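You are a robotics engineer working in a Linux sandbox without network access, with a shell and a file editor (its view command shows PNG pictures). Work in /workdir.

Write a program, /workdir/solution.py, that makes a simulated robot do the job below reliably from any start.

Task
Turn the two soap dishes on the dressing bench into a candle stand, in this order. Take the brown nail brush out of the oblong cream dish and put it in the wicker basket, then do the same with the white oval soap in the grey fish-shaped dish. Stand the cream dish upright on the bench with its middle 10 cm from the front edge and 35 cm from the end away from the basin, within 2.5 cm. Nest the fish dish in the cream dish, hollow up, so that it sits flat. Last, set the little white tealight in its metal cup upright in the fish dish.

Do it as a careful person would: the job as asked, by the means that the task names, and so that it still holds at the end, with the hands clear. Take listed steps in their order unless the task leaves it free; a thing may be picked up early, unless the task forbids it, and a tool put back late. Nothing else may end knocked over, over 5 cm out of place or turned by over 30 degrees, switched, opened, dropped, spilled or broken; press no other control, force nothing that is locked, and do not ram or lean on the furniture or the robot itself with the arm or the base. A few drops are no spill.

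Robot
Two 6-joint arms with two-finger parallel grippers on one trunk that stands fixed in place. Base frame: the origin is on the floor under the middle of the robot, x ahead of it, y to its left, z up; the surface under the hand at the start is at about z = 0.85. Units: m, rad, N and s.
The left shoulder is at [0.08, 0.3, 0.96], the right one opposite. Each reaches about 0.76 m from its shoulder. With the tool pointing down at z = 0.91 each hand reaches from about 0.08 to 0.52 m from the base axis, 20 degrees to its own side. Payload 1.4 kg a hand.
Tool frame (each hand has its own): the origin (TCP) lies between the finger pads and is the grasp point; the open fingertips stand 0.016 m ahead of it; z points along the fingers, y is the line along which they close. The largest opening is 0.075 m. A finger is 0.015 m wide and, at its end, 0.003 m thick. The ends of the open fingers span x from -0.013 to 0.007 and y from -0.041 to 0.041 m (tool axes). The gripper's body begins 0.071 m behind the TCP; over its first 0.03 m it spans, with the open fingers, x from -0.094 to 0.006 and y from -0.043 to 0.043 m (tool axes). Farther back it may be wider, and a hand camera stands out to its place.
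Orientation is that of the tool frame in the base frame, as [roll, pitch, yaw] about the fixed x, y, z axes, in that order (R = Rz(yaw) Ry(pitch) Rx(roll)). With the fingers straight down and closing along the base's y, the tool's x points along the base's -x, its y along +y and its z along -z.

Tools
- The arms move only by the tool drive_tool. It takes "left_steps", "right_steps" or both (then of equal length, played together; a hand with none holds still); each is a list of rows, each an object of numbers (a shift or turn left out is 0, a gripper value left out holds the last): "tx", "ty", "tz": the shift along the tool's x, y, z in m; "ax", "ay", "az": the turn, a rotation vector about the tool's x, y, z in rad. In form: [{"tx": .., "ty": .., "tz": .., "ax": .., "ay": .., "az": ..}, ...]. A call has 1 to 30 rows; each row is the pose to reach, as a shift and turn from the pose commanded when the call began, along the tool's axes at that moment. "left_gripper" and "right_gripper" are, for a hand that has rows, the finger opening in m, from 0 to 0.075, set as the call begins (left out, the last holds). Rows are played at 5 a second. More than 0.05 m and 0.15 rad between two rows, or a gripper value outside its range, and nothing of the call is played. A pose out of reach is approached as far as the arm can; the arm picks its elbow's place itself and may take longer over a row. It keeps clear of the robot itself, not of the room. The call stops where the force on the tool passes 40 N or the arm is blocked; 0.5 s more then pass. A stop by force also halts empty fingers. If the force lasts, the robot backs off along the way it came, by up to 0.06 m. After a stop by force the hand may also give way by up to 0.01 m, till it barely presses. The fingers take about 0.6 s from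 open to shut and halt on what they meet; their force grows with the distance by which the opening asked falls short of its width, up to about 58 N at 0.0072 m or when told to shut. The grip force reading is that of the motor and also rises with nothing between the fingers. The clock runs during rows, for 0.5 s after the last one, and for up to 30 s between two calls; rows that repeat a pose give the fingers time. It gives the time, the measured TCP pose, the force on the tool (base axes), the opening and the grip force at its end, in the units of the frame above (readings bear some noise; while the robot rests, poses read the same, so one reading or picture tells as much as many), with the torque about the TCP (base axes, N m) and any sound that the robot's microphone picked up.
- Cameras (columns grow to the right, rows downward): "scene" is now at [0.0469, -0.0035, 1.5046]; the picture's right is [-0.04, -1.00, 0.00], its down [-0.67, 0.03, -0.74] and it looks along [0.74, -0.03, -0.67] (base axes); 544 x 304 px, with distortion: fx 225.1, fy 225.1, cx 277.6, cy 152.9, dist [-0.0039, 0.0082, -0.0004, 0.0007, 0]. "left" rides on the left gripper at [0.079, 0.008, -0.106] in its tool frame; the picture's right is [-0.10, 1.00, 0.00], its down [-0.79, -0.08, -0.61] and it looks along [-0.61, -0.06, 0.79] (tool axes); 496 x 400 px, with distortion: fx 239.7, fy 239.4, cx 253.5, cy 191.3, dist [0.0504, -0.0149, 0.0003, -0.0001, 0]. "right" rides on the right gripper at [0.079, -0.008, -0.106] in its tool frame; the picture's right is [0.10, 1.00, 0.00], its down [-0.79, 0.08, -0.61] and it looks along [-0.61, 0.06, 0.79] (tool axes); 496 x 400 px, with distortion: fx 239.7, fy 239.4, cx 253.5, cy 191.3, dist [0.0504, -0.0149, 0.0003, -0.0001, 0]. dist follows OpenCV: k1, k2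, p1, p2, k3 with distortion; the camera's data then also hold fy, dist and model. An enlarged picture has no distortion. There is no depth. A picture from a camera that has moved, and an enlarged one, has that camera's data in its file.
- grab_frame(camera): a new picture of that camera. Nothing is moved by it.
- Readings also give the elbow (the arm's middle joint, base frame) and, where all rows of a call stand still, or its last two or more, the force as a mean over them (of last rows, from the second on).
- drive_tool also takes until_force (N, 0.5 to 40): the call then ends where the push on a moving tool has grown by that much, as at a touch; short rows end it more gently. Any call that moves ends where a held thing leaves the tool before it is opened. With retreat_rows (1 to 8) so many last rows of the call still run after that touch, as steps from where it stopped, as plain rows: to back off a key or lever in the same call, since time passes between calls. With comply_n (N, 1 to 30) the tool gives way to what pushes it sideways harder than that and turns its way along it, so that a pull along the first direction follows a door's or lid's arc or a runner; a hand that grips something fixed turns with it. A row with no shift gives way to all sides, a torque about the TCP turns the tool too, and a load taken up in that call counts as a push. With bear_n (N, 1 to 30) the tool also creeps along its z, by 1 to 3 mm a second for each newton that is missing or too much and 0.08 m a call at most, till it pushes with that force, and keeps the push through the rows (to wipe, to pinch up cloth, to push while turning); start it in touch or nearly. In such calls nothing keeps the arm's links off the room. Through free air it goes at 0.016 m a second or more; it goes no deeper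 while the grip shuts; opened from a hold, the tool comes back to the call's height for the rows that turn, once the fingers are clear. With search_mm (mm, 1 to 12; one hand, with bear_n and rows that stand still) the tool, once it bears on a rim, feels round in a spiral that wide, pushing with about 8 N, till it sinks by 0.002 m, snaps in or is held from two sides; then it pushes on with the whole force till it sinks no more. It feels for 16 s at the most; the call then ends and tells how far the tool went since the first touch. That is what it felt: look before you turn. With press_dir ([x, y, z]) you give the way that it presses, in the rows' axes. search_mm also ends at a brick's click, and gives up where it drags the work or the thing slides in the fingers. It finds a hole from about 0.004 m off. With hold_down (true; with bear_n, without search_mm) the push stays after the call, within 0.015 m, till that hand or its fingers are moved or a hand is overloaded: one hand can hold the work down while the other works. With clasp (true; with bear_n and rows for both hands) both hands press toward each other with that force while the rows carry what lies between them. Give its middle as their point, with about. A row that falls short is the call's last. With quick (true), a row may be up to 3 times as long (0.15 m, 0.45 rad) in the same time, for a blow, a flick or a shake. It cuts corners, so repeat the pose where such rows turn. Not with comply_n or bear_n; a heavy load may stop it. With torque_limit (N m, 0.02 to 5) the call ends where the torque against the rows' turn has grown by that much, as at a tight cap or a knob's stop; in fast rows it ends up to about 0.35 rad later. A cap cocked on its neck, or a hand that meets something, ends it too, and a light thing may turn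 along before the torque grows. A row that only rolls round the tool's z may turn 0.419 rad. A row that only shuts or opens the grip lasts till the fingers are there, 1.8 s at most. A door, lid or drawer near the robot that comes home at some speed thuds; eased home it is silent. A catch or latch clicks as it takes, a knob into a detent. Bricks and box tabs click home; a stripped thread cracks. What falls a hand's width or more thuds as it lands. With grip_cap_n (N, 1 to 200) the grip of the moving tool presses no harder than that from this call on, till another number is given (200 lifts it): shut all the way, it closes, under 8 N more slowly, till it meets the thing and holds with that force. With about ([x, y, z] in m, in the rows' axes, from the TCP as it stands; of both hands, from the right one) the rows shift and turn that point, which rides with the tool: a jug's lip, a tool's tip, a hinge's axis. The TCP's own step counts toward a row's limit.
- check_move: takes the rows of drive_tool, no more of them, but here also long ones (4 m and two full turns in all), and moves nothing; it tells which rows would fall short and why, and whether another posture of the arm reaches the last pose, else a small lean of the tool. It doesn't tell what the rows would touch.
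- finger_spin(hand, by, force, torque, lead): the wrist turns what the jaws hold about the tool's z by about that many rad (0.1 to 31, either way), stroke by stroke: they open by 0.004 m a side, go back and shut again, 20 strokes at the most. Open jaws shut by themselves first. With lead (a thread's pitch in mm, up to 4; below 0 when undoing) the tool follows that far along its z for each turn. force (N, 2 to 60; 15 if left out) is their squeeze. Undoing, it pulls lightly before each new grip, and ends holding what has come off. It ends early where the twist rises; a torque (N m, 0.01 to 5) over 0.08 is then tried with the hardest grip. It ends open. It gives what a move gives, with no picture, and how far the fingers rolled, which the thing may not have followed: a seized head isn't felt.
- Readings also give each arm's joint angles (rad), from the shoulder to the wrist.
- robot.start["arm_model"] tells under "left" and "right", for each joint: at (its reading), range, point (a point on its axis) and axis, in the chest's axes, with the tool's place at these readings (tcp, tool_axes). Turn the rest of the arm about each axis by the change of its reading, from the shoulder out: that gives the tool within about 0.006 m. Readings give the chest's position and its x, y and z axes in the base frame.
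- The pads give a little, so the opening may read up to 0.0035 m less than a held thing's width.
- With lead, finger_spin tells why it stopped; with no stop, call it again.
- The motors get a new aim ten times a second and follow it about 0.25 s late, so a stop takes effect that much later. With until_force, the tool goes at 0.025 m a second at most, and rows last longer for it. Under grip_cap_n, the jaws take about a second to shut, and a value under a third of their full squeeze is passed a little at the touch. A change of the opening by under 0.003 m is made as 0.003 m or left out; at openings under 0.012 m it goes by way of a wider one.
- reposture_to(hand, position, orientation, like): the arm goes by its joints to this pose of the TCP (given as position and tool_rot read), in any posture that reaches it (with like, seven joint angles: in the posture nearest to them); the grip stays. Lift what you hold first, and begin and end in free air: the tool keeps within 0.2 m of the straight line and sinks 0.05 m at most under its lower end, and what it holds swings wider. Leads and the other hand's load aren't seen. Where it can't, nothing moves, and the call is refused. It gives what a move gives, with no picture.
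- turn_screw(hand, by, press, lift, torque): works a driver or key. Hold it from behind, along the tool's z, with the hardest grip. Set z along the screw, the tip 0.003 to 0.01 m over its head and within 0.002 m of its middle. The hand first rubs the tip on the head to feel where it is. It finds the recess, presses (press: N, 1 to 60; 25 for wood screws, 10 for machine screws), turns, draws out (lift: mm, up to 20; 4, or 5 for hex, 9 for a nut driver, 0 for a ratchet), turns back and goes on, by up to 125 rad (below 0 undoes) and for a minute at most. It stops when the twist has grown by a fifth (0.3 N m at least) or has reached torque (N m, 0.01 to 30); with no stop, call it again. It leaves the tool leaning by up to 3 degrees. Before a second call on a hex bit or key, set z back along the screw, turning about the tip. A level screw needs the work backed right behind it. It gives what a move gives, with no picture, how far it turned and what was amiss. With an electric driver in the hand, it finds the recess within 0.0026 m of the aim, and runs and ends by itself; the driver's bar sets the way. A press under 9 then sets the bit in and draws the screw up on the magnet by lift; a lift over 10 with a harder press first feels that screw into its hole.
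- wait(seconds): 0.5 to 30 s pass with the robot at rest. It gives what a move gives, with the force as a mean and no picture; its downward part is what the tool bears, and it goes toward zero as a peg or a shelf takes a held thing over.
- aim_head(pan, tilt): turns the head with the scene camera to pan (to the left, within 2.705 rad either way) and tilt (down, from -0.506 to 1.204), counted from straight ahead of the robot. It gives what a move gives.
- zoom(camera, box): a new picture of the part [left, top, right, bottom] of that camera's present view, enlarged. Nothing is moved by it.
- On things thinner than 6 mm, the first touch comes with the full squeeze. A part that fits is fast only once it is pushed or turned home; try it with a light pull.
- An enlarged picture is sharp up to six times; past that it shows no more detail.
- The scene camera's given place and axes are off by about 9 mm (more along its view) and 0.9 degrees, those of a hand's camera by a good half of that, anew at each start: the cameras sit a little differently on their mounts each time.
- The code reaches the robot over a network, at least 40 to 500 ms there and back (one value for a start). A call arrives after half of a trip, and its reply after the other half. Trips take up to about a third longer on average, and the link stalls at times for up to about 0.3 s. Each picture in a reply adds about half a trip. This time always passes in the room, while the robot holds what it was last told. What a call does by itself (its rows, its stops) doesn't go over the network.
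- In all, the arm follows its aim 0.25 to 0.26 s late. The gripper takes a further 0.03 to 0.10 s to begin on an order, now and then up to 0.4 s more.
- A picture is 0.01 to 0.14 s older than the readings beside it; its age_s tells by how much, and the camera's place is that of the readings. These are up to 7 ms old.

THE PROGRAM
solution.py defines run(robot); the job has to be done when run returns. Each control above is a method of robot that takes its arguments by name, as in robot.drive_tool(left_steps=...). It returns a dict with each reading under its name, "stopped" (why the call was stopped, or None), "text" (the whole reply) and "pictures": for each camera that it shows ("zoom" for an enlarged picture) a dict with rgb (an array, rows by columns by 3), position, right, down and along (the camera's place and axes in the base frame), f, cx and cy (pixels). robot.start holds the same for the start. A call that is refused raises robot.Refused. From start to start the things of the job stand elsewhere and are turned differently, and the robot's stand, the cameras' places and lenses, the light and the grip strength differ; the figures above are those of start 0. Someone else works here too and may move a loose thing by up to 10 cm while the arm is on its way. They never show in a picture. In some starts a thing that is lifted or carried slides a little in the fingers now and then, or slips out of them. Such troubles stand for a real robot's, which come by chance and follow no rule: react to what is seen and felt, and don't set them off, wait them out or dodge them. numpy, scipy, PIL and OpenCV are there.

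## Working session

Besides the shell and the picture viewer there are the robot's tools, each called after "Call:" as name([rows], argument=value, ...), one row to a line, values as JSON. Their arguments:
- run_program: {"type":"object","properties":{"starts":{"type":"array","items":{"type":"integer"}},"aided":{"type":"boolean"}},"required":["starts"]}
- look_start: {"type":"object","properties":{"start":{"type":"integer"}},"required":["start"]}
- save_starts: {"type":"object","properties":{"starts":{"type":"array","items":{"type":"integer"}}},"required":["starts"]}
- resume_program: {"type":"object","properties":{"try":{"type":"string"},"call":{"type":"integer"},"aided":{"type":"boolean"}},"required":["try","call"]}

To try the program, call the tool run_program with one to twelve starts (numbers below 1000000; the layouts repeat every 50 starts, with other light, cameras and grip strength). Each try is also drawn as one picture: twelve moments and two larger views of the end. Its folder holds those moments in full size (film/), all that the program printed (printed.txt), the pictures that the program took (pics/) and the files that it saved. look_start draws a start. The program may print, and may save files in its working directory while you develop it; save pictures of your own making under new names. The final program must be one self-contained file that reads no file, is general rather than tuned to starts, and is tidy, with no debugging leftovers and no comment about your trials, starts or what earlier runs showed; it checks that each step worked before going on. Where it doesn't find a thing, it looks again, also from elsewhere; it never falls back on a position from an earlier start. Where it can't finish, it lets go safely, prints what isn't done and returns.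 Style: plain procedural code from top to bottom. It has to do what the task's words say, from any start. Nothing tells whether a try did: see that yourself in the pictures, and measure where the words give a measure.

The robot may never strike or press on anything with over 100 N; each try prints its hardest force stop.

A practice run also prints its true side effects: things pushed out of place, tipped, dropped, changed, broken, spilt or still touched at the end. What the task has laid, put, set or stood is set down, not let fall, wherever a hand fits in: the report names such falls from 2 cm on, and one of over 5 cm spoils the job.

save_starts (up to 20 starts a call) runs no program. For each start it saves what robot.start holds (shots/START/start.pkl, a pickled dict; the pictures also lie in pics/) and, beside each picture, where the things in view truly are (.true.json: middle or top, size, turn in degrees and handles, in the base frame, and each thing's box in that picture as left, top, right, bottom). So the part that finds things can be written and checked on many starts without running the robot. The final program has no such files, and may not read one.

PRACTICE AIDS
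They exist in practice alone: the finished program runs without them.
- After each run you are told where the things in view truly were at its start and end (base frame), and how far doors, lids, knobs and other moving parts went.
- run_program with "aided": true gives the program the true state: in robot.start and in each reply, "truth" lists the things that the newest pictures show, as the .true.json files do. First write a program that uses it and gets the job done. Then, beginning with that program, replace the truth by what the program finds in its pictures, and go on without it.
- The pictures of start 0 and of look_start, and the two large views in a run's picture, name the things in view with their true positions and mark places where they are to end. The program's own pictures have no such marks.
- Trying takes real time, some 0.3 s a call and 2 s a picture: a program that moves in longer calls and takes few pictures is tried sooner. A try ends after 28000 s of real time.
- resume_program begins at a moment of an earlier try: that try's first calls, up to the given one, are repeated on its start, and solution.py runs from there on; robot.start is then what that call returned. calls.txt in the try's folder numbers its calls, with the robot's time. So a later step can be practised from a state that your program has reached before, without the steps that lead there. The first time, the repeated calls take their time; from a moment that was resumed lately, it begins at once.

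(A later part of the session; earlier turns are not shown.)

Call:
run_program(starts=[0], aided=true)

```text
start 0: the program crashed; ended at 9 s after 12 calls; force stops 0; side effects: none; picture: runs/005_start0/film.png
truly, at the start (base frame, m): worn nail brush middle [0.51, -0.08, 0.876], turned 180.0 degrees; guest basket top [0.7, 0.06, 0.858], turned -90.0 degrees; guest soap middle [0.51, 0.2, 0.871], turned -180.0 degrees; soap dish middle [0.51, -0.08, 0.862], turned 180.0 degrees; dressing bench top top [0.79, -0.36, 0.85], turned -180.0 degrees; fish soap dish middle [0.499, 0.2, 0.865], turned 180.0 degrees; soap dish top [0.51, -0.08, 0.86], turned 180.0 degrees; tealight middle [0.523, -0.244, 0.858], turned 121.0 degrees; spa dish top [0.51, 0.2, 0.854], turned 180.0 degrees; bench top left drawer middle [0.624, 0.171, 0.634], slid to 0.0 (shut 0.0, open 0.43); guest basket middle [0.7, 0.06, 0.9], turned -90.0 degrees; comb middle [0.79, -0.49, 0.852], turned 174.0 degrees; face cloth middle [0.839, -0.266, 0.853], its own corners [[0.997, -0.111, 0.853], [0.695, -0.108, 0.853], [0.687, -0.412, 0.853], [0.989, -0.414, 0.853]], 100% lying open; linen cupboard left door middle [0.434, -0.205, 0.449], turned to 0.0 degrees (shut 0.0, open 100.0)
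truly, at the end (base frame, m): worn nail brush middle [0.51, -0.08, 0.876], turned 180.0 degrees; guest basket top [0.7, 0.06, 0.858], turned -90.0 degrees; guest soap middle [0.51, 0.2, 0.871], turned -180.0 degrees; soap dish middle [0.51, -0.08, 0.862], turned 180.0 degrees; dressing bench top top [0.79, -0.36, 0.85], turned -180.0 degrees; fish soap dish middle [0.499, 0.2, 0.865], turned 180.0 degrees; soap dish top [0.51, -0.08, 0.86], turned 180.0 degrees; tealight middle [0.523, -0.244, 0.858], turned 121.0 degrees; spa dish top [0.51, 0.2, 0.854], turned 180.0 degrees
truly, parts that move: bench top left drawer slides from 0 (shut) to 430 (open) mm: 0 at the start, 0 to 0 on the way, 0 at the end; linen cupboard left door turns from 0 (shut) to 100 (open) degrees: 0 at the start, 0 to 0 on the way, 0 at the end
y([ 0.5784,  0.057 , -0.8138]), 'f': 437.3, 'cx': 273.5, 'cy': 183.3, 'age_s': 0.081, 'rgb': (307, 544, 3)}
3.07 times; it has an f, cx and cy of its own {'position': array([0.0337, 0.0079, 1.4858]), 'right': array([ 0.098 , -0.9952,  0.    ]), 'down': array([-0.8099, -0.0798, -0.5812]), 'along': array([ 0.5784,  0.057 , -0.8138]), 'f': 690.6, 'cx': 418.1, 'cy': 162.3, 'age_s': 0.097, 'rgb': (307, 544, 3)}
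{'stopped': None, 'text': 'left hand would fall short: row 1 (row 1: joint 4 at its end (1 is at the shoulder); short by 0.195 m and 0.0 rad; no clear posture reaches the last pose from here)', 'left hand would fall short': 'row 1 (row 1: joint 4 at its end (1 is at the shoulder); short by 0.195 m and 0.0 rad; no clear posture reaches the last pose from here)', 'truth': [{'name': 'worn nail brush', 'centre': [0.51, -0.08, 0.876], 'size': [0.096, 0.046, 0.027], 'yaw': 180.0, 'tilt': 0, 'foot_top_z': [0.862, 0.889]}, {'name': 'guest basket', 'top': [0.7, 0.06, 0.858], 'size': [0.242, 0.162], 'yaw': -90.0}, {'name': 'guest soap', 'centre': [0.51, 0.2, 0.871], 'size': [0.064, 0.046, 0.033], 'yaw': -180.0, 'tilt': 0, 'foot_top_z': [0.854, 0.887]}, {'name': 'soap dish', 'centre': [0.51, -0.08, 0.862], 'size': [0.125, 0.09, 0.024], 'yaw': 180.0, 'tilt': 0, 'foot_top_z': [0.85, 0.874]}, {'name': 'dressing bench top', 'top': [0.79, -0.36, 0.85], 'size': [0.74, 1.48], 'yaw': -180.0}, {'name': 'fish soap dish', 'centre': [0.499, 0.2, 0.865], 'size': [0.158, 0.089, 0.029], 'yaw': 180.0, 'tilt': 0, 'foot_top_z': [0.85, 0.879]}, {'name': 'soap dish', 'top': [0.51, -0.08, 0.86], 'size': [0.091, 0.056], 'yaw': 180.0}, {'name': 'tealight', 'centre': [0.523, -0.244, 0.858], 'size': [0.038, 0.038, 0.017], 'yaw': 121.0, 'tilt': 0, 'foot_top_z': [0.85, 0.867]}, {'name': 'spa dish', 'top': [0.51, 0.2, 0.854], 'size': [0.071, 0.049], 'yaw': 180.0}], 'pictures': {}}
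Traceback (most recent call last):
  File "solution.py", line 26, in run
    r=robot.reposture_to(hand='right',position=[0.45,-0.08,0.98],orientation=[np.pi,0,np.pi])
Refused: it found no way there; nothing moved
```

```bash
cd /workdir/runs/005_start0; ls . pics; cut -c1-400 printed.txt | head -70; cat calls.txt | cut -c1-200
```

```text
.:
calls.txt
film
film.png
pics
printed.txt
solution.py

pics:
000_left.json
000_left.png
000_right.json
000_right.png
000_scene.json
000_scene.png
004_scene.json
004_scene.png
005_zoom.json
005_zoom.png
006_zoom.json
006_zoom.png
007_zoom.json
007_zoom.png
008_zoom.json
008_zoom.png
009_zoom.json
009_zoom.png
010_zoom.json
010_zoom.png
clock: 1.5
left_position: [0.3963, 0.3013, 1.0066]
left_tool_rot: [-3.133, 0.009, 3.141]
left_ft_force: [-5.5, -0.2, -3.5]
left_moment: [0.02, -0.1, -0.01]
left_grip_width: 0.0749
left_gripper_force: 0.0
left_joint angles: [-0.007, 0.431, 0.0, 1.19, 1.51, 1.562, -0.007]
left_elbow: [0.1899, 0.301, 1.2001]
right_position: [0.3972, -0.3004, 1.0005]
right_tool_rot: [3.136, -0.002, 3.142]
right_ft_force: [1.1, 0.2, -0.3]
right_moment: [0.03, -0.05, -0.01]
right_grip_width: 0.0749
right_gripper_force: 0.1
right_joint angles: [-0.003, 0.442, 0.0, 1.201, 1.499, 1.566, -0.003]
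right_elbow: [0.1929, -0.3001, 1.1989]
left joints allow a turn about the tool's z of: [2.094, -2.094]
right joints allow a turn about the tool's z of: [2.094, -2.094]
chest position: [-0.0001, 0.0001, 0.96]
chest axes: [[1.0, 0.0, 0.0], [0.0, 1.0, 0.0], [0.0, 0.0, 1.0]]
head pan, tilt: [-0.038, 0.735] dict_keys(['stopped', 'text', 'clock', 'left_position', 'left_tool_rot', 'left_ft_force', 'left_moment', 'left_grip_width', 'left_gripper_force', 'left_joint angles', 'left_elbow', 'right_position', 'right_tool_rot', 'right_ft_force', 'right_moment', 'right_grip_width', 'right_gripper_force', 'right_joint angles', 'right_elbow', "left joints allow a turn about the t
clock: 3.3
left_position: [0.248, 0.3638, 1.0038]
left_tool_rot: [-3.138, 0.0, 3.14]
left_ft_force: [4.3, -0.4, 1.7]
left_moment: [0.04, 0.07, 0.06]
left_grip_width: 0.0749
left_gripper_force: 0.1
left_joint angles: [-0.271, -0.115, 0.0, 1.84, 1.419, 1.567, -0.272]
left_elbow: [0.0499, 0.2969, 1.2219]
right_position: [0.2466, -0.3999, 1.0044]
right_tool_rot: [-3.14, 0.0, 3.14]
right_ft_force: [4.3, -0.8, 2.9]
right_moment: [-0.05, 0.04, -0.06]
right_grip_width: 0.0749
right_gripper_force: 0.0
right_joint angles: [-0.408, -0.077, 0.0, 1.801, 1.415, 1.573, -0.407]
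right_elbow: [0.0599, -0.3, 1.223]
left joints allow a turn about the tool's z of: [1.92, -2.443]
right joints allow a turn about the tool's z of: [2.618, -1.745]
chest position: [-0.0001, 0.0001, 0.96]
chest axes: [[1.0, 0.0, 0.0], [0.0, 1.0, 0.0], [0.0, 0.0, 1.0]]
head pan, tilt: [-0.038, 0.735]
clock: 4.7
left_position: [0.2479, 0.3638, 1.0038]
left_tool_rot: [-3.138, 0.0, 3.142]
left_ft_force: [2.4, -0.5, 2.1]
left_moment: [0.03, 0.06, 0.02]
left_grip_width: 0.0749
left_gripper_force: 0.0
left_joint angles: [-0.271, -0.115, 0.0, 1.84, 1.419, 1.567, -0.271]
left_elbow: [0.0499, 0.2969, 1.2219]
right_position: [0.2464, -0.3998, 1.0044]
right_tool_rot: [-3.14, 0.0, 3.14]
right_ft_force: [2.8, -1.1, 1.3]
right_moment: [-0.05, 0.02, 0.01]
right_grip_width: 0.0749
right_gripper_force: 0.1
right_joint angles: [-0.408, -0.077, 0.0, 1.801, 1.415, 1.573, -0.407]
right_elbow: [0.0599, -0.3, 1.223]
chest position: [-0.0001, 0.0001, 0.96]
chest axes: [[1.0, 0.0, 0.0], [0.0, 1.0, 0.0], [0.0, 0.0, 1.0]]
head pan, tilt: [0.098, 0.951] dict_keys([])
taken
6.04 times; it has an f, cx and cy of its own {'position': array([0.0337, 0.0079, 1.4858]), 'right': array([ 0.098 , -0.9952,  0.    ]), 'down': array([-0.8099, -0.0798, -0.5812]), 'along': array([ 0.5784,  0.057 , -0.8138]), 'f': 1360.6, 'cx': 40.0, 'cy': 183.1, 'age_s': 0.101, 'rgb': (307, 544, 3)}
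6.04 times; it has an f, cx and cy of its own {'position': array([0.0337, 0.0079, 1.4858]), 'right': array([ 0.098 , -0.9952,  0.    ]), 'down': array([-0.8099, -0.0798, -0.5812]), 'along': array([ 0.5784,  0.057 , -0.8138]), 'f': 1359.3, 'cx': 523.3, 'cy': 207.3, 'age_s': 0.084, 'rgb': (307, 544, 3)}
6.05 times; it has an f, cx and cy of its own {'position': array([0.0337, 0.0079, 1.4858]), 'right': array([ 0.098 , -0.9952,  0.    ]), 'down': array([-0.8099, -0.0798, -0.5812]), 'along': array([ 0.5784,  0.057 , -0.8138]), 'f': 1361.8, 'cx': -244.4, 'cy': 177.0, 'age_s': 0.091, 'rgb': (307, 544, 3)}
4.53 times; it has an f, cx and cy of its own {'position': array([0.0337, 0.0079, 1.4858]), 'right': array([ 0.098 , -0.9952,  0.    ]), 'down': array([-0.8099, -0.0798, -0.5812]), 'along': array([ 0.5784,  0.057 , -0.8138]), 'f': 1020.2, 'cx': 256.7, 'cy': 395.6, 'age_s': 0.097, 'rgb': (307, 544, 3)}
1.94 times; it has an f, cx and cy of its own {'position': array([0.0337, 0.0079, 1.4858]), 'right': array([ 0.098 , -0.9952,  0.    ]), 'down': array([-0.8099, -0.0798, -0.5812]), 'along': array([ 0.5784,  0.057 , -0.8138]), 'f': 437.3, 'cx': 273.5, 'cy': 183.3, 'age_s': 0.081, 'rgb': (307, 544, 3)}
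1 1.5 s drive_tool
2 3.3 s drive_tool
3 4.7 s aim_head
4 5.0 s grab_frame
5 5.5 s zoom
6 5.9 s zoom
7 6.3 s zoom
8 6.8 s zoom
9 7.2 s zoom
10 7.7 s zoom
11 8.1 s check_move
```

```bash
cd /workdir; cat > mont.py <<'E'
import sys
from PIL import Image
out,cols,scale=sys.argv[1],int(sys.argv[2]),float(sys.argv[3])
ims=[Image.open(f).convert('RGB') for f in sys.argv[4:]]
w=max(m.width for m in ims);h=max(m.height for m in ims)
W=Image.new('RGB',(w*cols,h*((len(ims)+cols-1)//cols)))
for i,m in enumerate(ims): W.paste(m,((i%cols)*w,(i//cols)*h))
W.resize((int(W.width*scale),int(W.height*scale)),Image.LANCZOS).save(out)
E
python3 mont.py pics/m.png 2 1.4 runs/005_start0/pics/00[4-9]_*.png; python3 -c "
from PIL import Image; print(Image.open('runs/005_start0/pics/010_zoom.png').size)"
```

```text
(544, 307)
```

View /workdir/pics/m.png

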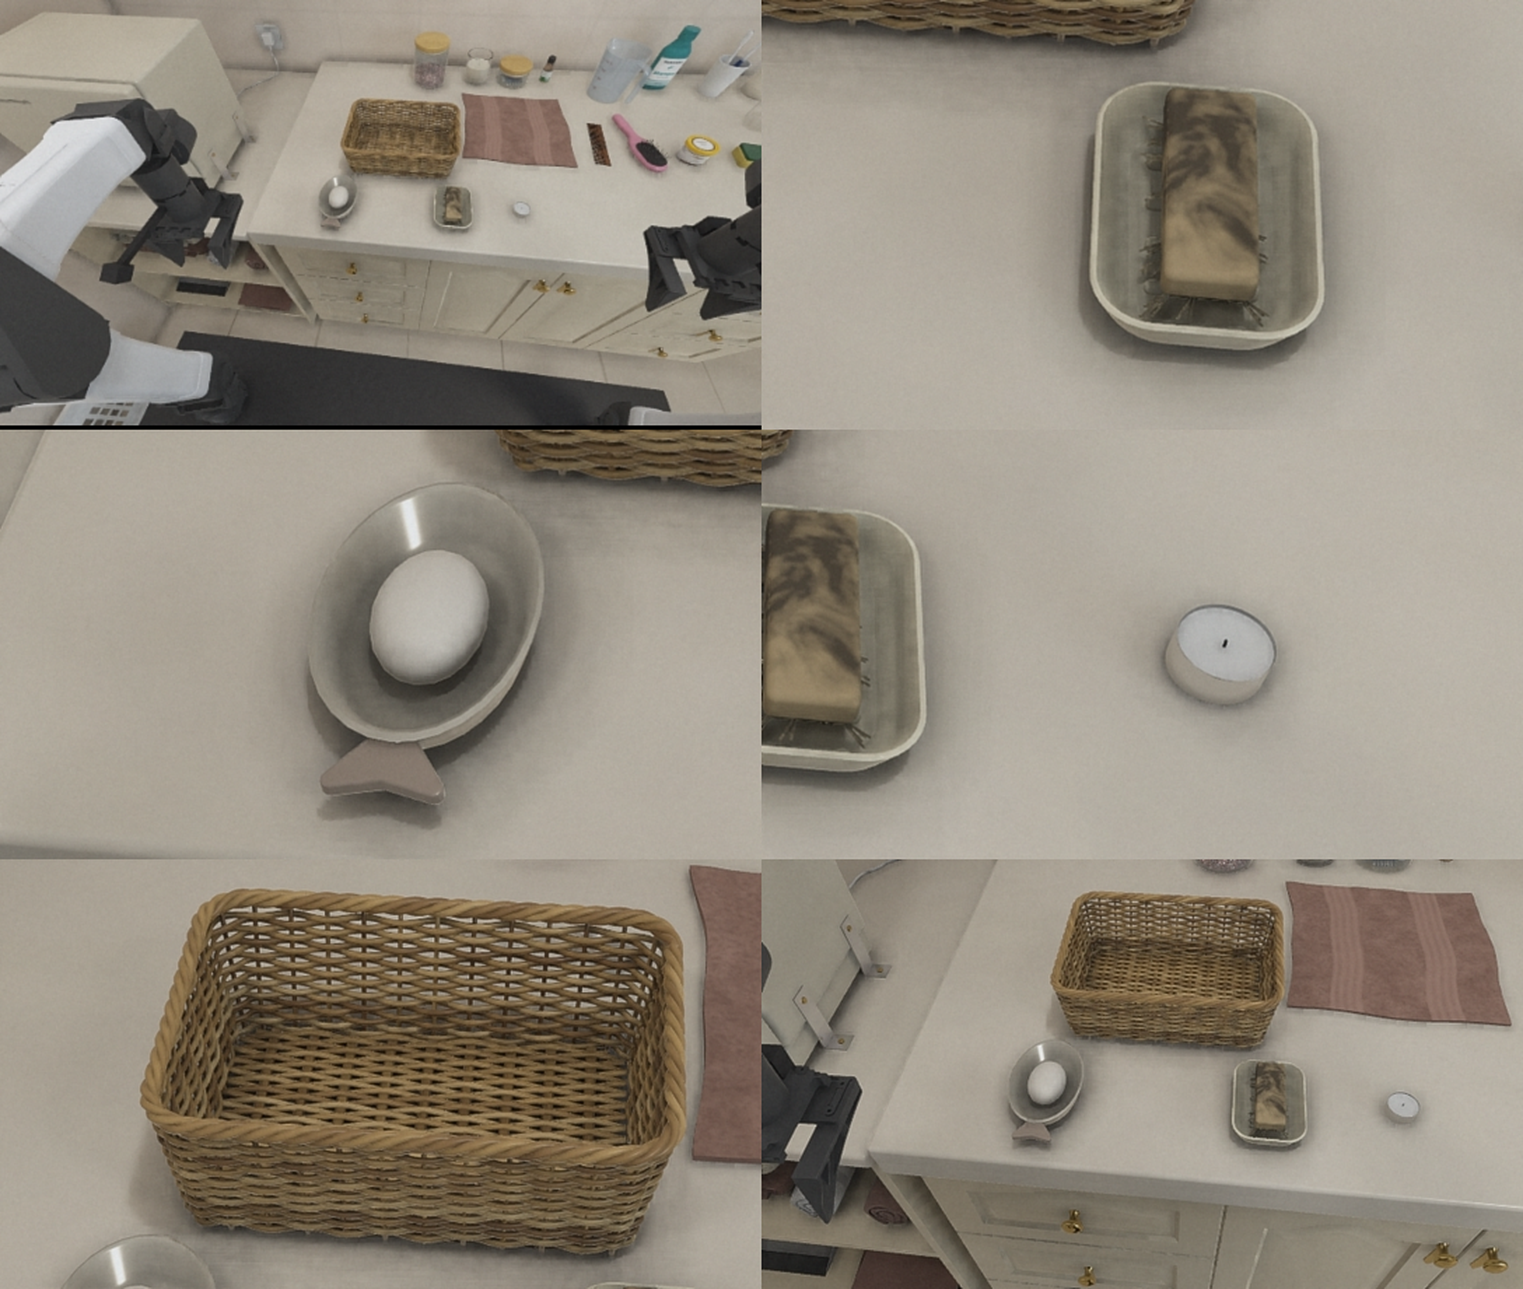

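```bash
cd /workdir; cat > kin.py <<'E'
import numpy as np, pickle
from scipy.spatial.transform import Rotation as Rot
d=pickle.load(open('/workdir/shots/0/start.pkl','rb'))
for h in ['left','right']:
    m=d['arm_model'][h]
    at=np.array(m['at']);P=np.array(m['point']);A=np.array(m['axis'])
    def fk(q):
        T=np.eye(4); out=[]
        for i in range(7):
            out.append((T[:3,:3]@P[i]+T[:3,3],T[:3,:3]@A[i]))
            if i==2: continue
            R=Rot.from_rotvec(A[i]/np.linalg.norm(A[i])*(q[i]-at[i])).as_matrix()
            S=np.eye(4);S[:3,:3]=R;S[:3,3]=P[i]-R@P[i];T=T@S
        M=np.eye(4);M[:3,:3]=np.array(m['tool_axes']).T;M[:3,3]=m['tcp']
        return T@M,out
    T,o=fk(np.array([0,0,0,0,0,np.pi/2,0]))
    np.set_printoptions(precision=4,suppress=True)
    print(T)
    for a in o: print(a)
    if h=='left': print(fk([-0.271, -0.115, 0.0, 1.84, 1.419, 1.567, -0.272])[0],[0.248, 0.3638, 1.0038])
    else: print(fk([-0.408, -0.077, 0.0, 1.801, 1.415, 1.573, -0.407])[0], [0.2466, -0.3999, 1.0044])
E
python3 kin.py
cat > solution.py <<'E'
import numpy as np, json, pickle
from scipy.spatial.transform import Rotation as Rot
def run(robot):
    s=robot.start
    cmd={}
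    for h in ['left','right']:
        T=np.eye(4);T[:3,:3]=Rot.from_euler('xyz',s[h+'_tool_rot']).as_matrix();T[:3,3]=s[h+'_position'];cmd[h]=T
    def pose(p,yaw=0,tilt=0,roll=0):
        T=np.eye(4);T[:3,3]=p
        T[:3,:3]=Rot.from_euler('ZYZ',[yaw,180-tilt,roll],degrees=True).as_matrix()
        return T
    def go(h,T,g=None):
        D=np.linalg.inv(cmd[h])@T
        rv=Rot.from_matrix(D[:3,:3]).as_rotvec();t=D[:3,3]
        n=int(max(np.linalg.norm(t)/0.03,np.linalg.norm(rv)/0.12))+1
        rows=[dict(zip(['tx','ty','tz','ax','ay','az'],map(float,np.r_[t,rv]*(i+1)/n))) for i in range(n)]
        kw={h+'_steps':rows}
        if g is not None: kw[h+'_gripper']=g
        r=robot.drive_tool(**kw)
        cmd[h]=T
        print(h,np.round(T[:3,3],4),r[h+'_position'],r[h+'_tool_rot'],r[h+'_joint angles'],r[h+'_ft_force'],r['stopped'],[l for l in r['text'].split('\n') if ':' not in l or 'short' in l])
        return r
    def zoomat(p,h,cam='scene'):
        c=robot.grab_frame(camera=cam)['pictures'][cam]
        d=np.array(p)-c['position']
        u,v=c['cx']+c['f']*d@c['right']/(d@c['along']), c['cy']+c['f']*d@c['down']/(d@c['along'])
        r=robot.zoom(camera=cam,box=[int(u-h),int(v-h*0.56),int(u+h),int(v+h*0.56)])
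    robot.aim_head(pan=0.0,tilt=1.0)
    go('left',pose([0.4,0.3,1.0]));go('right',pose([0.4,-0.3,1.0]))
    go('right',pose([0.3,-0.4,1.0]))
    go('left',pose([0.45,0.2,0.98],0,20))
    robot.grab_frame(camera='left')
    go('left',pose([0.49,0.2,0.94],0,20))
    robot.grab_frame(camera='left')
    go('left',pose([0.45,0.2,0.98],0,20))
    go('left',pose([0.45,0.0,1.05],-35,85,0))
    zoomat([0.39,0.04,1.05],80)
    go('left',pose([0.45,0.0,1.05],-35,85,90))
    zoomat([0.39,0.04,1.05],80)
    go('left',pose([0.45,0.0,1.05],-35,85,60))
    zoomat([0.39,0.04,1.05],80)
    go('left',pose([0.45,0.0,1.05],-35,85,-90),0.02)
    zoomat([0.39,0.04,1.05],80)
    go('left',pose([0.45,0.0,1.05],-35,85,0),0.075)
    go('right',pose([0.25,-0.2,1.05],60,50,0))
    robot.grab_frame(camera='right')
    go('right',pose([0.3,-0.4,1.0]))
    go('left',pose([0.47,-0.08,0.97],0,30,0))
    robot.grab_frame(camera='left')
    robot.grab_frame(camera='scene')
E
```

```text
[[ 1.      0.0001  0.      0.064 ]
 [-0.0001  1.     -0.      0.3   ]
 [-0.      0.      1.      0.7493]
 [ 0.      0.      0.      1.    ]]
(array([ 0.06  ,  0.3   , -0.0409]), array([ 0.,  0., -1.]))
(array([ 0.08,  0.3 , -0.  ]), array([0., 1., 0.]))
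(array([0.08, 0.3 , 0.  ]), array([0., 0., 0.]))
(array([0.08  , 0.2999, 0.264 ]), array([ 0.,  1., -0.]))
(array([0.02 , 0.3  , 0.509]), array([ 0.,  1., -0.]))
(array([-0.0195,  0.3   ,  0.5829]), array([-1.,  0., -0.]))
(array([0.02  , 0.3   , 0.6183]), array([-0.,  0., -1.]))
[[-1.      0.0009 -0.0013  0.2478]
 [ 0.0009  1.     -0.0043  0.3638]
 [ 0.0013 -0.0043 -0.9999  0.0437]
 [ 0.      0.      0.      1.    ]] [0.248, 0.3638, 1.0038]
[[ 1.      0.0001  0.0001  0.064 ]
 [-0.0001  1.     -0.0001 -0.3   ]
 [-0.0001  0.0001  1.      0.7493]
 [ 0.      0.      0.      1.    ]]
(array([ 0.06  , -0.3   , -0.0409]), array([0., 0., 1.]))
(array([ 0.08  , -0.2999,  0.    ]), array([0., 1., 0.]))
(array([ 0.08  , -0.2999,  0.    ]), array([0., 0., 0.]))
(array([ 0.08 , -0.3  ,  0.264]), array([0., 1., 0.]))
(array([ 0.02 , -0.3  ,  0.509]), array([0., 1., 0.]))
(array([-0.0195, -0.3   ,  0.5831]), array([ 1.    , -0.    , -0.0001]))
(array([ 0.02  , -0.3   ,  0.6183]), array([ 0.0001, -0.0001,  1.    ]))
[[-1.      0.001   0.0014  0.2468]
 [ 0.0009  1.     -0.0031 -0.4002]
 [-0.0014 -0.0031 -1.      0.0448]
 [ 0.      0.      0.      1.    ]] [0.2466, -0.3999, 1.0044]
```

Call:
run_program(starts=[0])

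```text
start 0: the program ran to its end; ended at 43 s after 28 calls; force stops 0; side effects: none; picture: runs/006_start0/film.png
truly, at the start (base frame, m): worn nail brush middle [0.51, -0.08, 0.876], turned 180.0 degrees; guest basket top [0.7, 0.06, 0.858], turned -90.0 degrees; guest soap middle [0.51, 0.2, 0.871], turned -180.0 degrees; soap dish middle [0.51, -0.08, 0.862], turned 180.0 degrees; dressing bench top top [0.79, -0.36, 0.85], turned -180.0 degrees; fish soap dish middle [0.499, 0.2, 0.865], turned 180.0 degrees; soap dish top [0.51, -0.08, 0.86], turned 180.0 degrees; tealight middle [0.523, -0.244, 0.858], turned 121.0 degrees; spa dish top [0.51, 0.2, 0.854], turned 180.0 degrees; bench top left drawer middle [0.624, 0.171, 0.634], slid to 0.0 (shut 0.0, open 0.43); guest basket middle [0.7, 0.06, 0.9], turned -90.0 degrees; comb middle [0.79, -0.49, 0.852], turned 174.0 degrees; face cloth middle [0.839, -0.266, 0.853], its own corners [[0.997, -0.111, 0.853], [0.695, -0.108, 0.853], [0.687, -0.412, 0.853], [0.989, -0.414, 0.853]], 100% lying open; linen cupboard left door middle [0.434, -0.205, 0.449], turned to 0.0 degrees (shut 0.0, open 100.0)
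truly, at the end (base frame, m): worn nail brush middle [0.51, -0.08, 0.876], turned 180.0 degrees; guest basket top [0.7, 0.06, 0.858], turned -90.0 degrees; soap dish middle [0.51, -0.08, 0.862], turned 180.0 degrees; dressing bench top top [0.79, -0.36, 0.85], turned -180.0 degrees; fish soap dish middle [0.499, 0.2, 0.865], turned 180.0 degrees; soap dish top [0.51, -0.08, 0.86], turned 180.0 degrees; tealight middle [0.523, -0.244, 0.858], turned 121.0 degrees; guest basket middle [0.7, 0.06, 0.9], turned -90.0 degrees; face cloth middle [0.839, -0.266, 0.853], its own corners [[0.997, -0.111, 0.853], [0.695, -0.108, 0.853], [0.687, -0.412, 0.853], [0.989, -0.414, 0.853]], 100% lying open; bench top left drawer middle [0.624, 0.171, 0.634], slid to 0.0 (shut 0.0, open 0.43)
truly, parts that move: bench top left drawer slides from 0 (shut) to 430 (open) mm: 0 at the start, 0 to 0 on the way, 0 at the end; linen cupboard left door turns from 0 (shut) to 100 (open) degrees: 0 at the start, 0 to 0 on the way, 0 at the end
left [0.4 0.3 1. ] [0.3991, 0.3009, 1.0011] [-3.138, 0.009, -3.14] [-0.003, 0.44, 0.0, 1.201, 1.492, 1.567, -0.003] [-5.5, 0.3, -3.2] None []
right [ 0.4 -0.3  1. ] [0.3991, -0.2983, 0.9973] [3.142, -0.002, -3.14] [0.005, 0.449, 0.0, 1.204, 1.491, 1.571, 0.002] [-4.0, -0.6, -3.8] None []
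right [ 0.3 -0.4  1. ] [0.3006, -0.3972, 0.9981] [-3.14, -0.011, 3.14] [-0.328, 0.119, 0.0, 1.632, 1.401, 1.576, -0.325] [4.7, -2.1, 2.8] None []
left [0.45 0.2  0.98] [0.4513, 0.2019, 0.9754] [-3.138, 0.33, 3.136] [0.251, 0.37, 0.0, 1.396, 1.052, 1.646, 0.234] [5.4, -0.7, 2.0] None []
left [0.49 0.2  0.94] [0.4883, 0.1991, 0.9394] [-3.136, 0.342, -3.142] [0.237, 0.513, 0.0, 1.335, 0.958, 1.646, 0.223] [-7.6, 0.9, -3.5] None []
left [0.45 0.2  0.98] [0.4528, 0.1979, 0.9798] [-3.135, 0.346, 3.138] [0.26, 0.368, 0.0, 1.382, 1.054, 1.649, 0.243] [6.0, -0.1, 1.3] None []
left [0.45 0.   1.05] [0.4532, 0.0011, 1.0535] [-3.056, 1.485, 2.625] [0.672, 0.037, 0.0, 2.208, -0.588, 1.639, 0.014] [-2.1, 2.0, 0.6] None []
left [0.45 0.   1.05] [0.4508, -0.0004, 1.055] [1.652, 0.01, 0.962] [0.812, 0.129, 0.0, 2.3, -0.775, 1.772, -1.545] [0.8, -0.6, 1.8] None []
left [0.45 0.   1.05] [0.4496, -0.0013, 1.0436] [1.684, 0.513, 1.018] [0.798, 0.101, 0.0, 2.269, -0.7, 1.759, -1.037] [-1.9, 1.0, -1.6] None []
left [0.45 0.   1.05] [0.4499, -0.0012, 1.0547] [-1.649, 0.004, -2.183] [0.546, 0.112, 0.0, 2.33, -0.792, 1.504, 1.562] [-0.7, -0.4, 3.2] None []
left [0.45 0.   1.05] [0.4505, 0.0008, 1.0435] [-3.089, 1.468, 2.585] [0.674, 0.044, 0.0, 2.225, -0.597, 1.634, 0.012] [2.4, 0.3, -1.7] None []
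right [ 0.25 -0.2   1.05] [0.2487, -0.2019, 1.051] [3.14, 0.869, -2.107] [0.093, -0.654, 0.0, 2.129, 1.063, 0.902, -0.728] [1.2, -1.2, 2.8] None []
right [ 0.3 -0.4  1. ] [0.298, -0.4, 0.9986] [3.138, 0.003, -3.133] [-0.342, 0.101, 0.0, 1.644, 1.393, 1.567, -0.351] [-5.9, 2.4, -3.3] None []
left [ 0.47 -0.08  0.97] [0.4693, -0.0711, 0.9807] [-3.101, 0.611, 3.115] [0.803, 0.96, 0.0, 0.463, 1.229, 1.955, 0.668] [-7.4, 8.8, -4.5] None ["left hand out of reach, approached as far as the arm can: row 10 (row 10: the arm can't take that pose from this posture; short by 0.01 m and 0.087 rad)"]
```

```bash
cd /workdir; ls runs/006_start0/pics/*.png; python3 mont.py pics/m.png 2 1.4 runs/006_start0/pics/*zoom.png; python3 mont.py pics/m2.png 2 1.4 runs/006_start0/pics/0[0-9][1-9]_left.png runs/006_start0/pics/0[1-9][0-9]_right.png
```

```text
runs/006_start0/pics/000_left.png
runs/006_start0/pics/000_right.png
runs/006_start0/pics/000_scene.png
runs/006_start0/pics/007_left.png
runs/006_start0/pics/009_left.png
runs/006_start0/pics/013_scene.png
runs/006_start0/pics/014_zoom.png
runs/006_start0/pics/016_scene.png
runs/006_start0/pics/017_zoom.png
runs/006_start0/pics/019_scene.png
runs/006_start0/pics/020_zoom.png
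runs/006_start0/pics/023_scene.png
runs/006_start0/pics/024_zoom.png
runs/006_start0/pics/028_right.png
runs/006_start0/pics/032_left.png
runs/006_start0/pics/033_scene.png
```

View /workdir/pics/m.png

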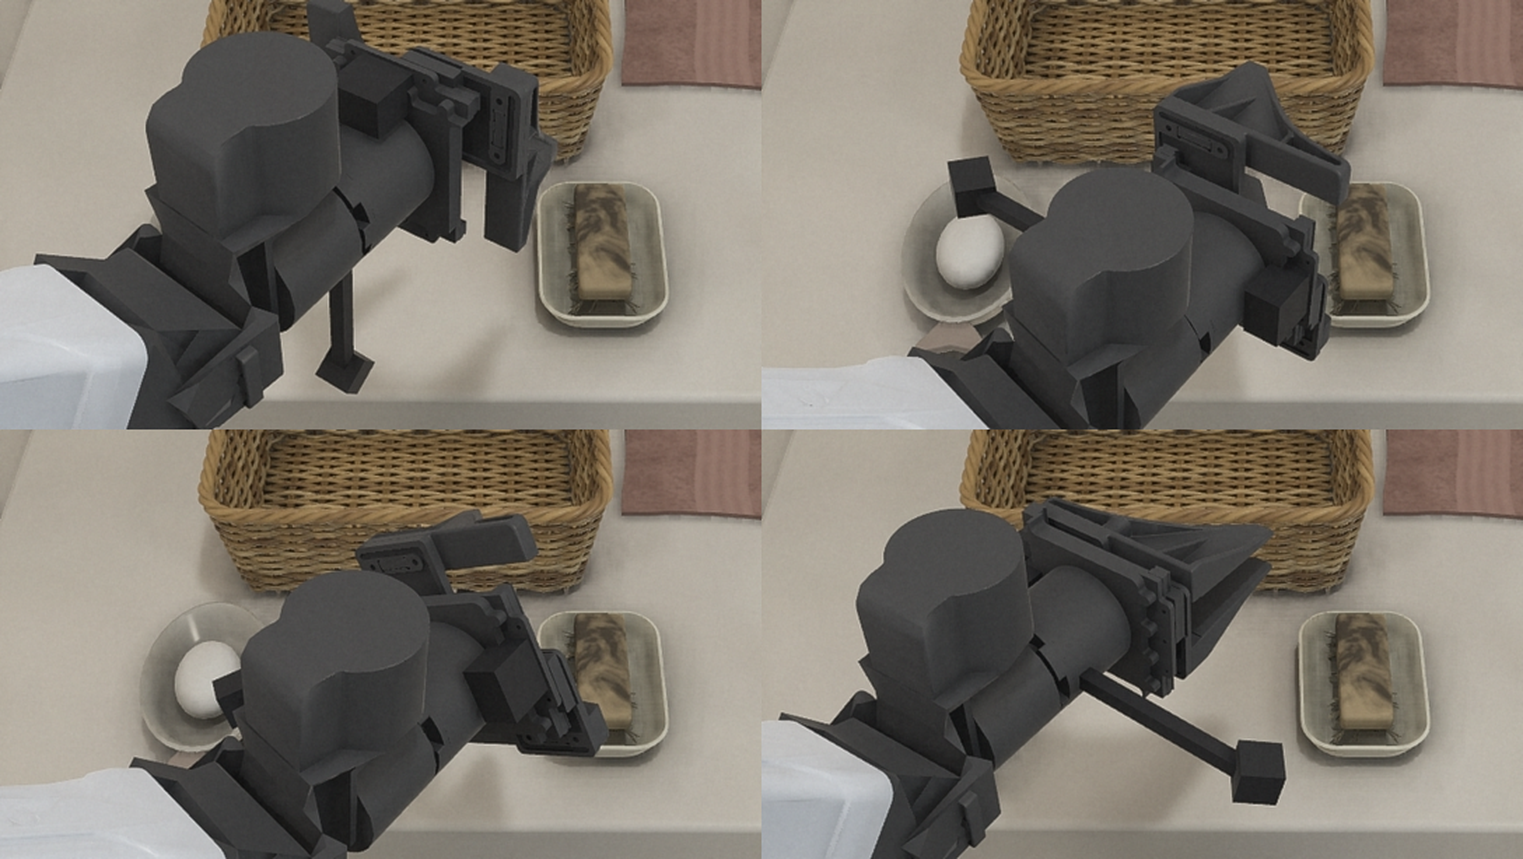

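View /workdir/pics/m2.png

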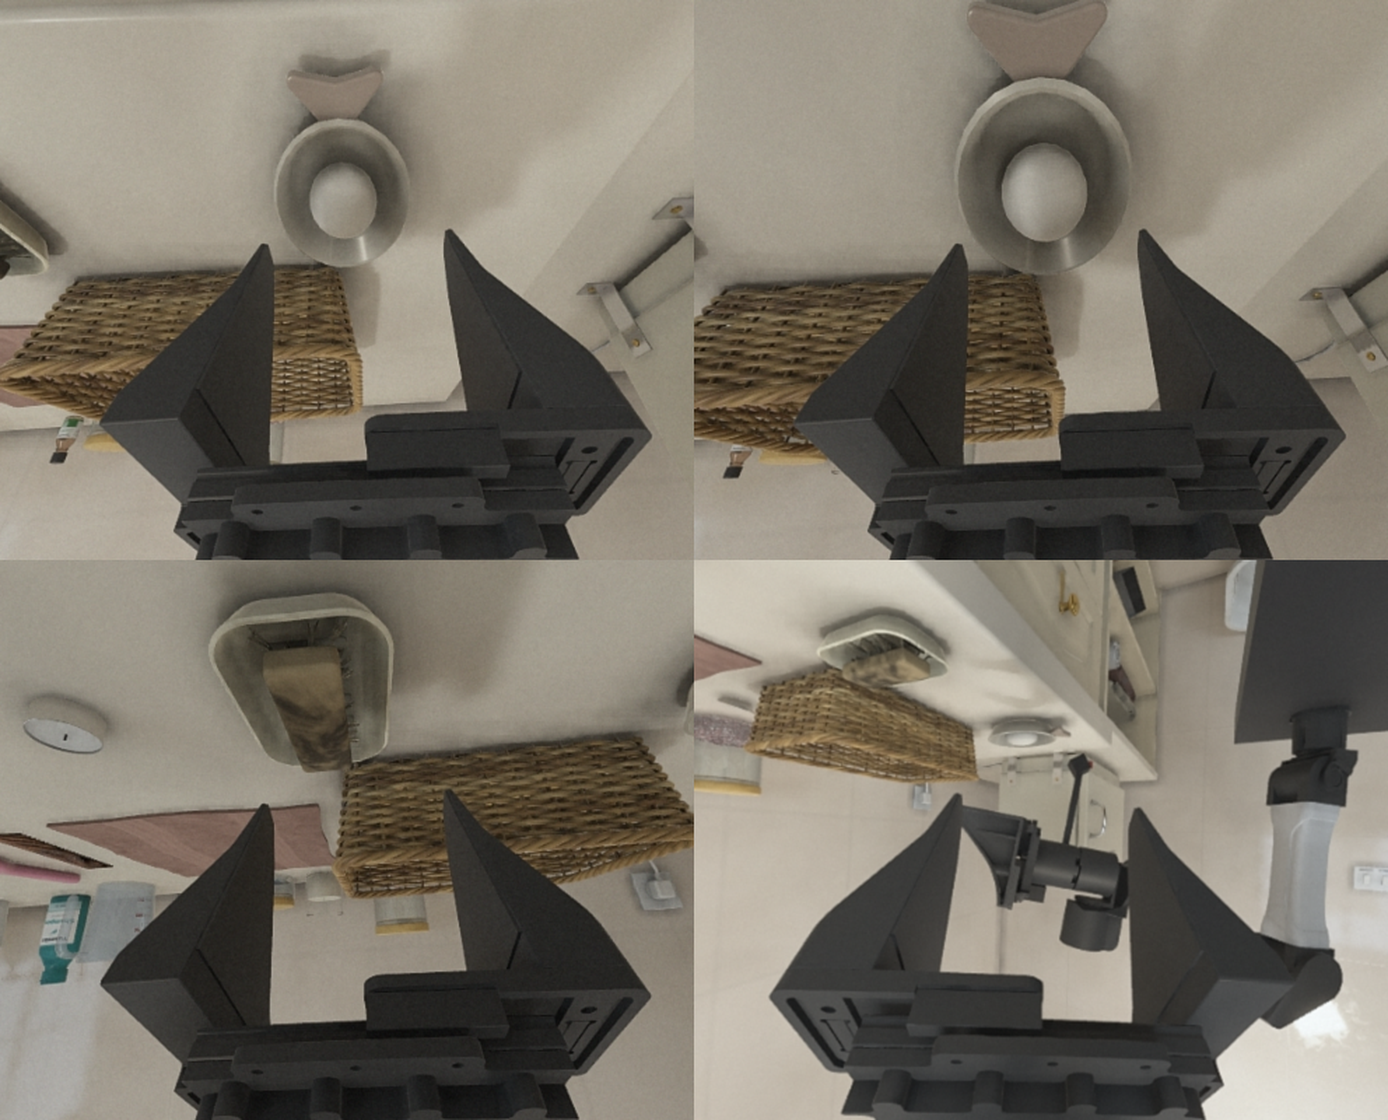

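```bash
cd /workdir; cat > exlib.py <<'E'
import numpy as np, json, pickle
from scipy.spatial.transform import Rotation as Rot
def pose(p,yaw=0,tilt=0,roll=0):
    T=np.eye(4);T[:3,3]=p
    T[:3,:3]=Rot.from_euler('ZYZ',[yaw,180-tilt,roll],degrees=True).as_matrix()
    return T
def ik(h,T):
    side=1 if h=='left' else -1
    R=T[...,:3,:3];p=T[...,:3,3]
    W=p-0.044*R[...,0]-0.1664*R[...,2]-[0.06,0.3*side,0.96]
    yaw=np.arctan2(W[...,1],W[...,0]);c,s=np.cos(yaw)[...,None],np.sin(yaw)[...,None]
    M0=c*R[...,0,:]+s*R[...,1,:];M1=-s*R[...,0,:]+c*R[...,1,:];M2=R[...,2,:]
    a=np.arcsin(np.clip(-M1[...,2],-1,1));phi=np.arctan2(M0[...,2],M2[...,2])%(2*np.pi);b=np.arctan2(M1[...,0],M1[...,1])
    r=np.hypot(W[...,0],W[...,1])-0.02-0.0739*np.sin(phi);z=W[...,2]-0.0739*np.cos(phi)
    L1,L2=0.264,np.hypot(0.06,0.245);off=np.arctan2(0.06,0.245)
    d=np.hypot(r,z);e=np.arccos(np.clip((d*d-L1*L1-L2*L2)/(2*L1*L2),-1,1))
    q2=np.arctan2(r,z)-np.arctan2(L2*np.sin(e),L1+L2*np.cos(e));q4=e+off
    return np.stack([-side*yaw,q2,q4,phi-q2-q4,np.pi/2-side*a,-side*b],-1),L1+L2-d
class Ex:
    def __init__(s,robot):
        s.robot=robot;s.cmd={};s.n=0
        for h in ['left','right']:
            T=np.eye(4);T[:3,:3]=Rot.from_euler('xyz',robot.start[h+'_tool_rot']).as_matrix();T[:3,3]=robot.start[h+'_position'];s.cmd[h]=T
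    def go(s,h,T,g=None,step=0.03,**kw):
        D=np.linalg.inv(s.cmd[h])@T
        rv=Rot.from_matrix(D[:3,:3]).as_rotvec();t=D[:3,3]
        n=int(max(np.linalg.norm(t)/step,np.linalg.norm(rv)/0.12))+1
        rows=[dict(zip(['tx','ty','tz','ax','ay','az'],map(float,np.r_[t,rv]*(i+1)/n))) for i in range(n)]
        kw[h+'_steps']=rows
        if g is not None: kw[h+'_gripper']=g
        r=s.robot.drive_tool(**kw)
        s.cmd[h]=T;s.last=r
        print(h[0],np.round(T[:3,3],4),np.round((r[h+'_position']-T[:3,3])*1000,1),r[h+'_ft_force'],r[h+'_grip_width'],r[h+'_gripper_force'],r['stopped'] or '',*[l for l in r['text'].split('\n') if ':' not in l or 'short' in l])
        return r
    def snap(s,name,r,cam):
        pickle.dump((r['pictures'][cam],s.last),open(name+'.pkl','wb'))
    def grab(s,name,cam):
        r=s.robot.grab_frame(camera=cam);s.snap(name,r,cam);return r['pictures'][cam]
    def zoomat(s,name,p,h,cam='scene',c=None):
        if c is None: c=s.robot.grab_frame(camera=cam)['pictures'][cam]
        d=np.array(p)-c['position']
        u,v=c['cx']+c['f']*d@c['right']/(d@c['along']), c['cy']+c['f']*d@c['down']/(d@c['along'])
        k=c['rgb'].shape[0]/c['rgb'].shape[1]
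        r=s.robot.zoom(camera=cam,box=[int(u-h),int(v-h*k),int(u+h),int(v+h*k)])
        s.snap(name,r,'zoom')
E
cat > ex.py <<'E'
def run(robot):
    e=Ex(robot);go=e.go
    robot.aim_head(pan=0.0,tilt=0.8)
    go('left',pose([0.4,0.3,1.0]));go('right',pose([0.4,-0.3,1.0]))
    go('right',pose([0.3,-0.45,1.0]))
    go('left',pose([0.45,0.2,1.1],-30,70))
    cam=np.array([0.04,0,1.49])
    for k,roll in enumerate([52,-38,-100]):
        T=pose([0.36,-0.06,1.08],-90,90,roll)
        print(ik('left',T))
        r=go('left',T,0.075);print(r['left_joint angles'])
        e.zoomat('g%d'%k,T[:3,3]+T[:3,:3]@[-0.02,0,-0.07],75)
        e.zoomat('f%d'%k,T[:3,3]+T[:3,:3]@[-0.02,0,-0.025],45)
        if k==0:
            go('left',T,0.0)
            e.zoomat('c%d'%k,T[:3,3]+T[:3,:3]@[-0.02,0,-0.025],45)
E
cat exlib.py ex.py > solution.py; python3 -c "
from exlib import *
print(ik('left',pose([0.45,0.0,1.05],-35,85,60)),[0.798, 0.101, 0.0, 2.269, -0.7, 1.759, -1.037])
print(ik('right',pose([0.25,-0.2,1.05],60,50,0)),[0.093, -0.654, 0.0, 2.129, 1.063, 0.902, -0.728])
print(ik('left',pose([0.47,-0.08,0.97],0,30,0)))
for roll in [52,-38,-100]: print(ik('left',pose([0.36,-0.06,1.08],-90,90,roll)))
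"
```

```text
(array([ 0.79241794,  0.08873908,  2.26365707, -0.69288271,  1.75165052,
       -1.03119938]), np.float64(0.2422531745605218)) [0.798, 0.101, 0.0, 2.269, -0.7, 1.759, -1.037]
(array([ 0.10009719, -0.65061887,  2.1336132 ,  1.05054116,  0.89973472,
       -0.72914373]), np.float64(0.2144257388543459)) [0.093, -0.654, 0.0, 2.129, 1.063, 0.902, -0.728]
(array([0.80565956, 1.09879753, 0.24017101, 1.42220966, 1.9397544 ,
       0.73383622]), np.float64(-0.02200745030950968))
(array([ 0.63035867,  0.04138314,  2.25050383, -0.72109064,  0.63035867,
       -0.90757121]), np.float64(0.2393842469691404))
(array([ 0.53443318,  0.21403134,  2.01889175, -0.66212677,  0.53443318,
        0.66322512]), np.float64(0.19092755310778625))
(array([ 0.51344204,  0.34038123,  2.04236428, -0.81194919,  0.51344204,
        1.74532925]), np.float64(0.1956511047090449))
```

Call:
run_program(starts=[0])

```text
start 0: the program ran to its end; ended at 27 s after 23 calls; force stops 0; side effects: none; picture: runs/007_start0/film.png
truly, at the start (base frame, m): worn nail brush middle [0.51, -0.08, 0.876], turned 180.0 degrees; guest basket top [0.7, 0.06, 0.858], turned -90.0 degrees; guest soap middle [0.51, 0.2, 0.871], turned -180.0 degrees; soap dish middle [0.51, -0.08, 0.862], turned 180.0 degrees; dressing bench top top [0.79, -0.36, 0.85], turned -180.0 degrees; fish soap dish middle [0.499, 0.2, 0.865], turned 180.0 degrees; soap dish top [0.51, -0.08, 0.86], turned 180.0 degrees; tealight middle [0.523, -0.244, 0.858], turned 121.0 degrees; spa dish top [0.51, 0.2, 0.854], turned 180.0 degrees; bench top left drawer middle [0.624, 0.171, 0.634], slid to 0.0 (shut 0.0, open 0.43); guest basket middle [0.7, 0.06, 0.9], turned -90.0 degrees; comb middle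 [0.79, -0.49, 0.852], turned 174.0 degrees; face cloth middle [0.839, -0.266, 0.853], its own corners [[0.997, -0.111, 0.853], [0.695, -0.108, 0.853], [0.687, -0.412, 0.853], [0.989, -0.414, 0.853]], 100% lying open; linen cupboard left door middle [0.434, -0.205, 0.449], turned to 0.0 degrees (shut 0.0, open 100.0)
truly, at the end (base frame, m): worn nail brush middle [0.51, -0.08, 0.876], turned 180.0 degrees; guest basket top [0.7, 0.06, 0.858], turned -90.0 degrees; soap dish middle [0.51, -0.08, 0.862], turned 180.0 degrees; dressing bench top top [0.79, -0.36, 0.85], turned -180.0 degrees; fish soap dish middle [0.499, 0.2, 0.865], turned 180.0 degrees; soap dish top [0.51, -0.08, 0.86], turned 180.0 degrees; tealight middle [0.523, -0.244, 0.858], turned 121.0 degrees; guest basket middle [0.7, 0.06, 0.9], turned -90.0 degrees
truly, parts that move: bench top left drawer slides from 0 (shut) to 430 (open) mm: 0 at the start, 0 to 0 on the way, 0 at the end; linen cupboard left door turns from 0 (shut) to 100 (open) degrees: 0 at the start, 0 to 0 on the way, 0 at the end
l [0.4 0.3 1. ] [-0.9  0.5  2.8] [-5.4, 0.3, -4.1] 0.0749 0.0 
r [ 0.4 -0.3  1. ] [-0.7  1.  -3.4] [-6.4, -0.5, -3.3] 0.0749 0.0 
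r [ 0.3  -0.45  1.  ] [-1.8  0.6 -2.6] [6.9, -1.8, 2.8] 0.0749 0.1 
l [0.45 0.2  1.1 ] [ 2.4  3.1 -2. ] [5.2, -0.7, 3.7] 0.0749 0.0 
(array([ 0.63035867,  0.04138314,  2.25050383, -0.72109064,  0.63035867,
       -0.90757121]), np.float64(0.2393842469691404))
l [ 0.36 -0.06  1.08] [0.  3.8 0.6] [-4.7, 3.7, -0.6] 0.0749 0.0 
[0.625, 0.03, 0.0, 2.265, -0.73, 0.637, -0.897]
l [ 0.36 -0.06  1.08] [0.  3.3 0. ] [-2.0, 2.5, -0.2] 0.0 40.6 
(array([ 0.53443318,  0.21403134,  2.01889175, -0.66212677,  0.53443318,
        0.66322512]), np.float64(0.19092755310778625))
l [ 0.36 -0.06  1.08] [-1.4 -1.4  0.5] [-4.0, 1.8, -2.3] 0.0749 0.1 
[0.541, 0.209, 0.0, 2.019, -0.653, 0.541, 0.653]
(array([ 0.51344204,  0.34038123,  2.04236428, -0.81194919,  0.51344204,
        1.74532925]), np.float64(0.1956511047090449))
l [ 0.36 -0.06  1.08] [-1.  -1.3  5.2] [-2.4, 1.0, 3.1] 0.0749 0.0 
[0.518, 0.328, 0.0, 2.033, -0.792, 0.518, 1.737]
```

```bash
cd /workdir; ls runs/007_start0; cat > grid.py <<'E'
import pickle,cv2,numpy as np
from scipy.spatial.transform import Rotation as Rot
def proj(c,P):
    d=np.atleast_2d(P)-c['position'];z=d@c['along']
    return np.c_[c['cx']+c['f']*(d@c['right'])/z,c['cy']+c['f']*(d@c['down'])/z]
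out=[]
for n,pl in [('g0','x'),('g1','y'),('f0','x'),('f1','y'),('c0','x'),('g2','y')]:
    c,r=pickle.load(open(f'runs/007_start0/{n}.pkl','rb'))
    im=(255*(c['rgb']/255.)**0.7).astype(np.uint8);S=1.5
    im=cv2.resize(im,None,fx=S,fy=S,interpolation=cv2.INTER_CUBIC)
    R=Rot.from_euler('xyz',r['left_tool_rot']).as_matrix();p=np.array(r['left_position'])
    v=R.T@(p-c['position']);v/=np.linalg.norm(v);print(n,v)
    ax=1 if abs(v[0])>abs(v[1]) else 0
    for a in np.arange(-0.1,0.101,0.02):
        for z in np.arange(-0.18,0.021,0.02):
            q=np.zeros(3);q[ax]=a;q[2]=z
            u=proj(c,p+R@q)[0]*S
            cv2.circle(im,tuple(int(x) for x in u),2,(255,0,0) if abs(a)<1e-6 or abs(z)<1e-6 else (0,255,0),-1)
    out.append(im[:455,:816])
cv2.imwrite('pics/m.png',np.vstack([np.hstack(out[i:i+2]) for i in (0,2,4)])[...,::-1])
E
python3 grid.py
```

```text
c0.pkl
calls.txt
f0.pkl
f1.pkl
f2.pkl
film
film.png
g0.pkl
g1.pkl
g2.pkl
pics
printed.txt
solution.py
g0 [ 0.9614233  -0.25190211  0.11050139]
g1 [0.26411785 0.95717353 0.11857741]
f0 [ 0.9614233  -0.25190211  0.11050139]
f1 [0.26411785 0.95717353 0.11857741]
c0 [ 0.96108066 -0.25314707  0.11063694]
g2 [-0.72319962  0.68058216  0.1174318 ]
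```

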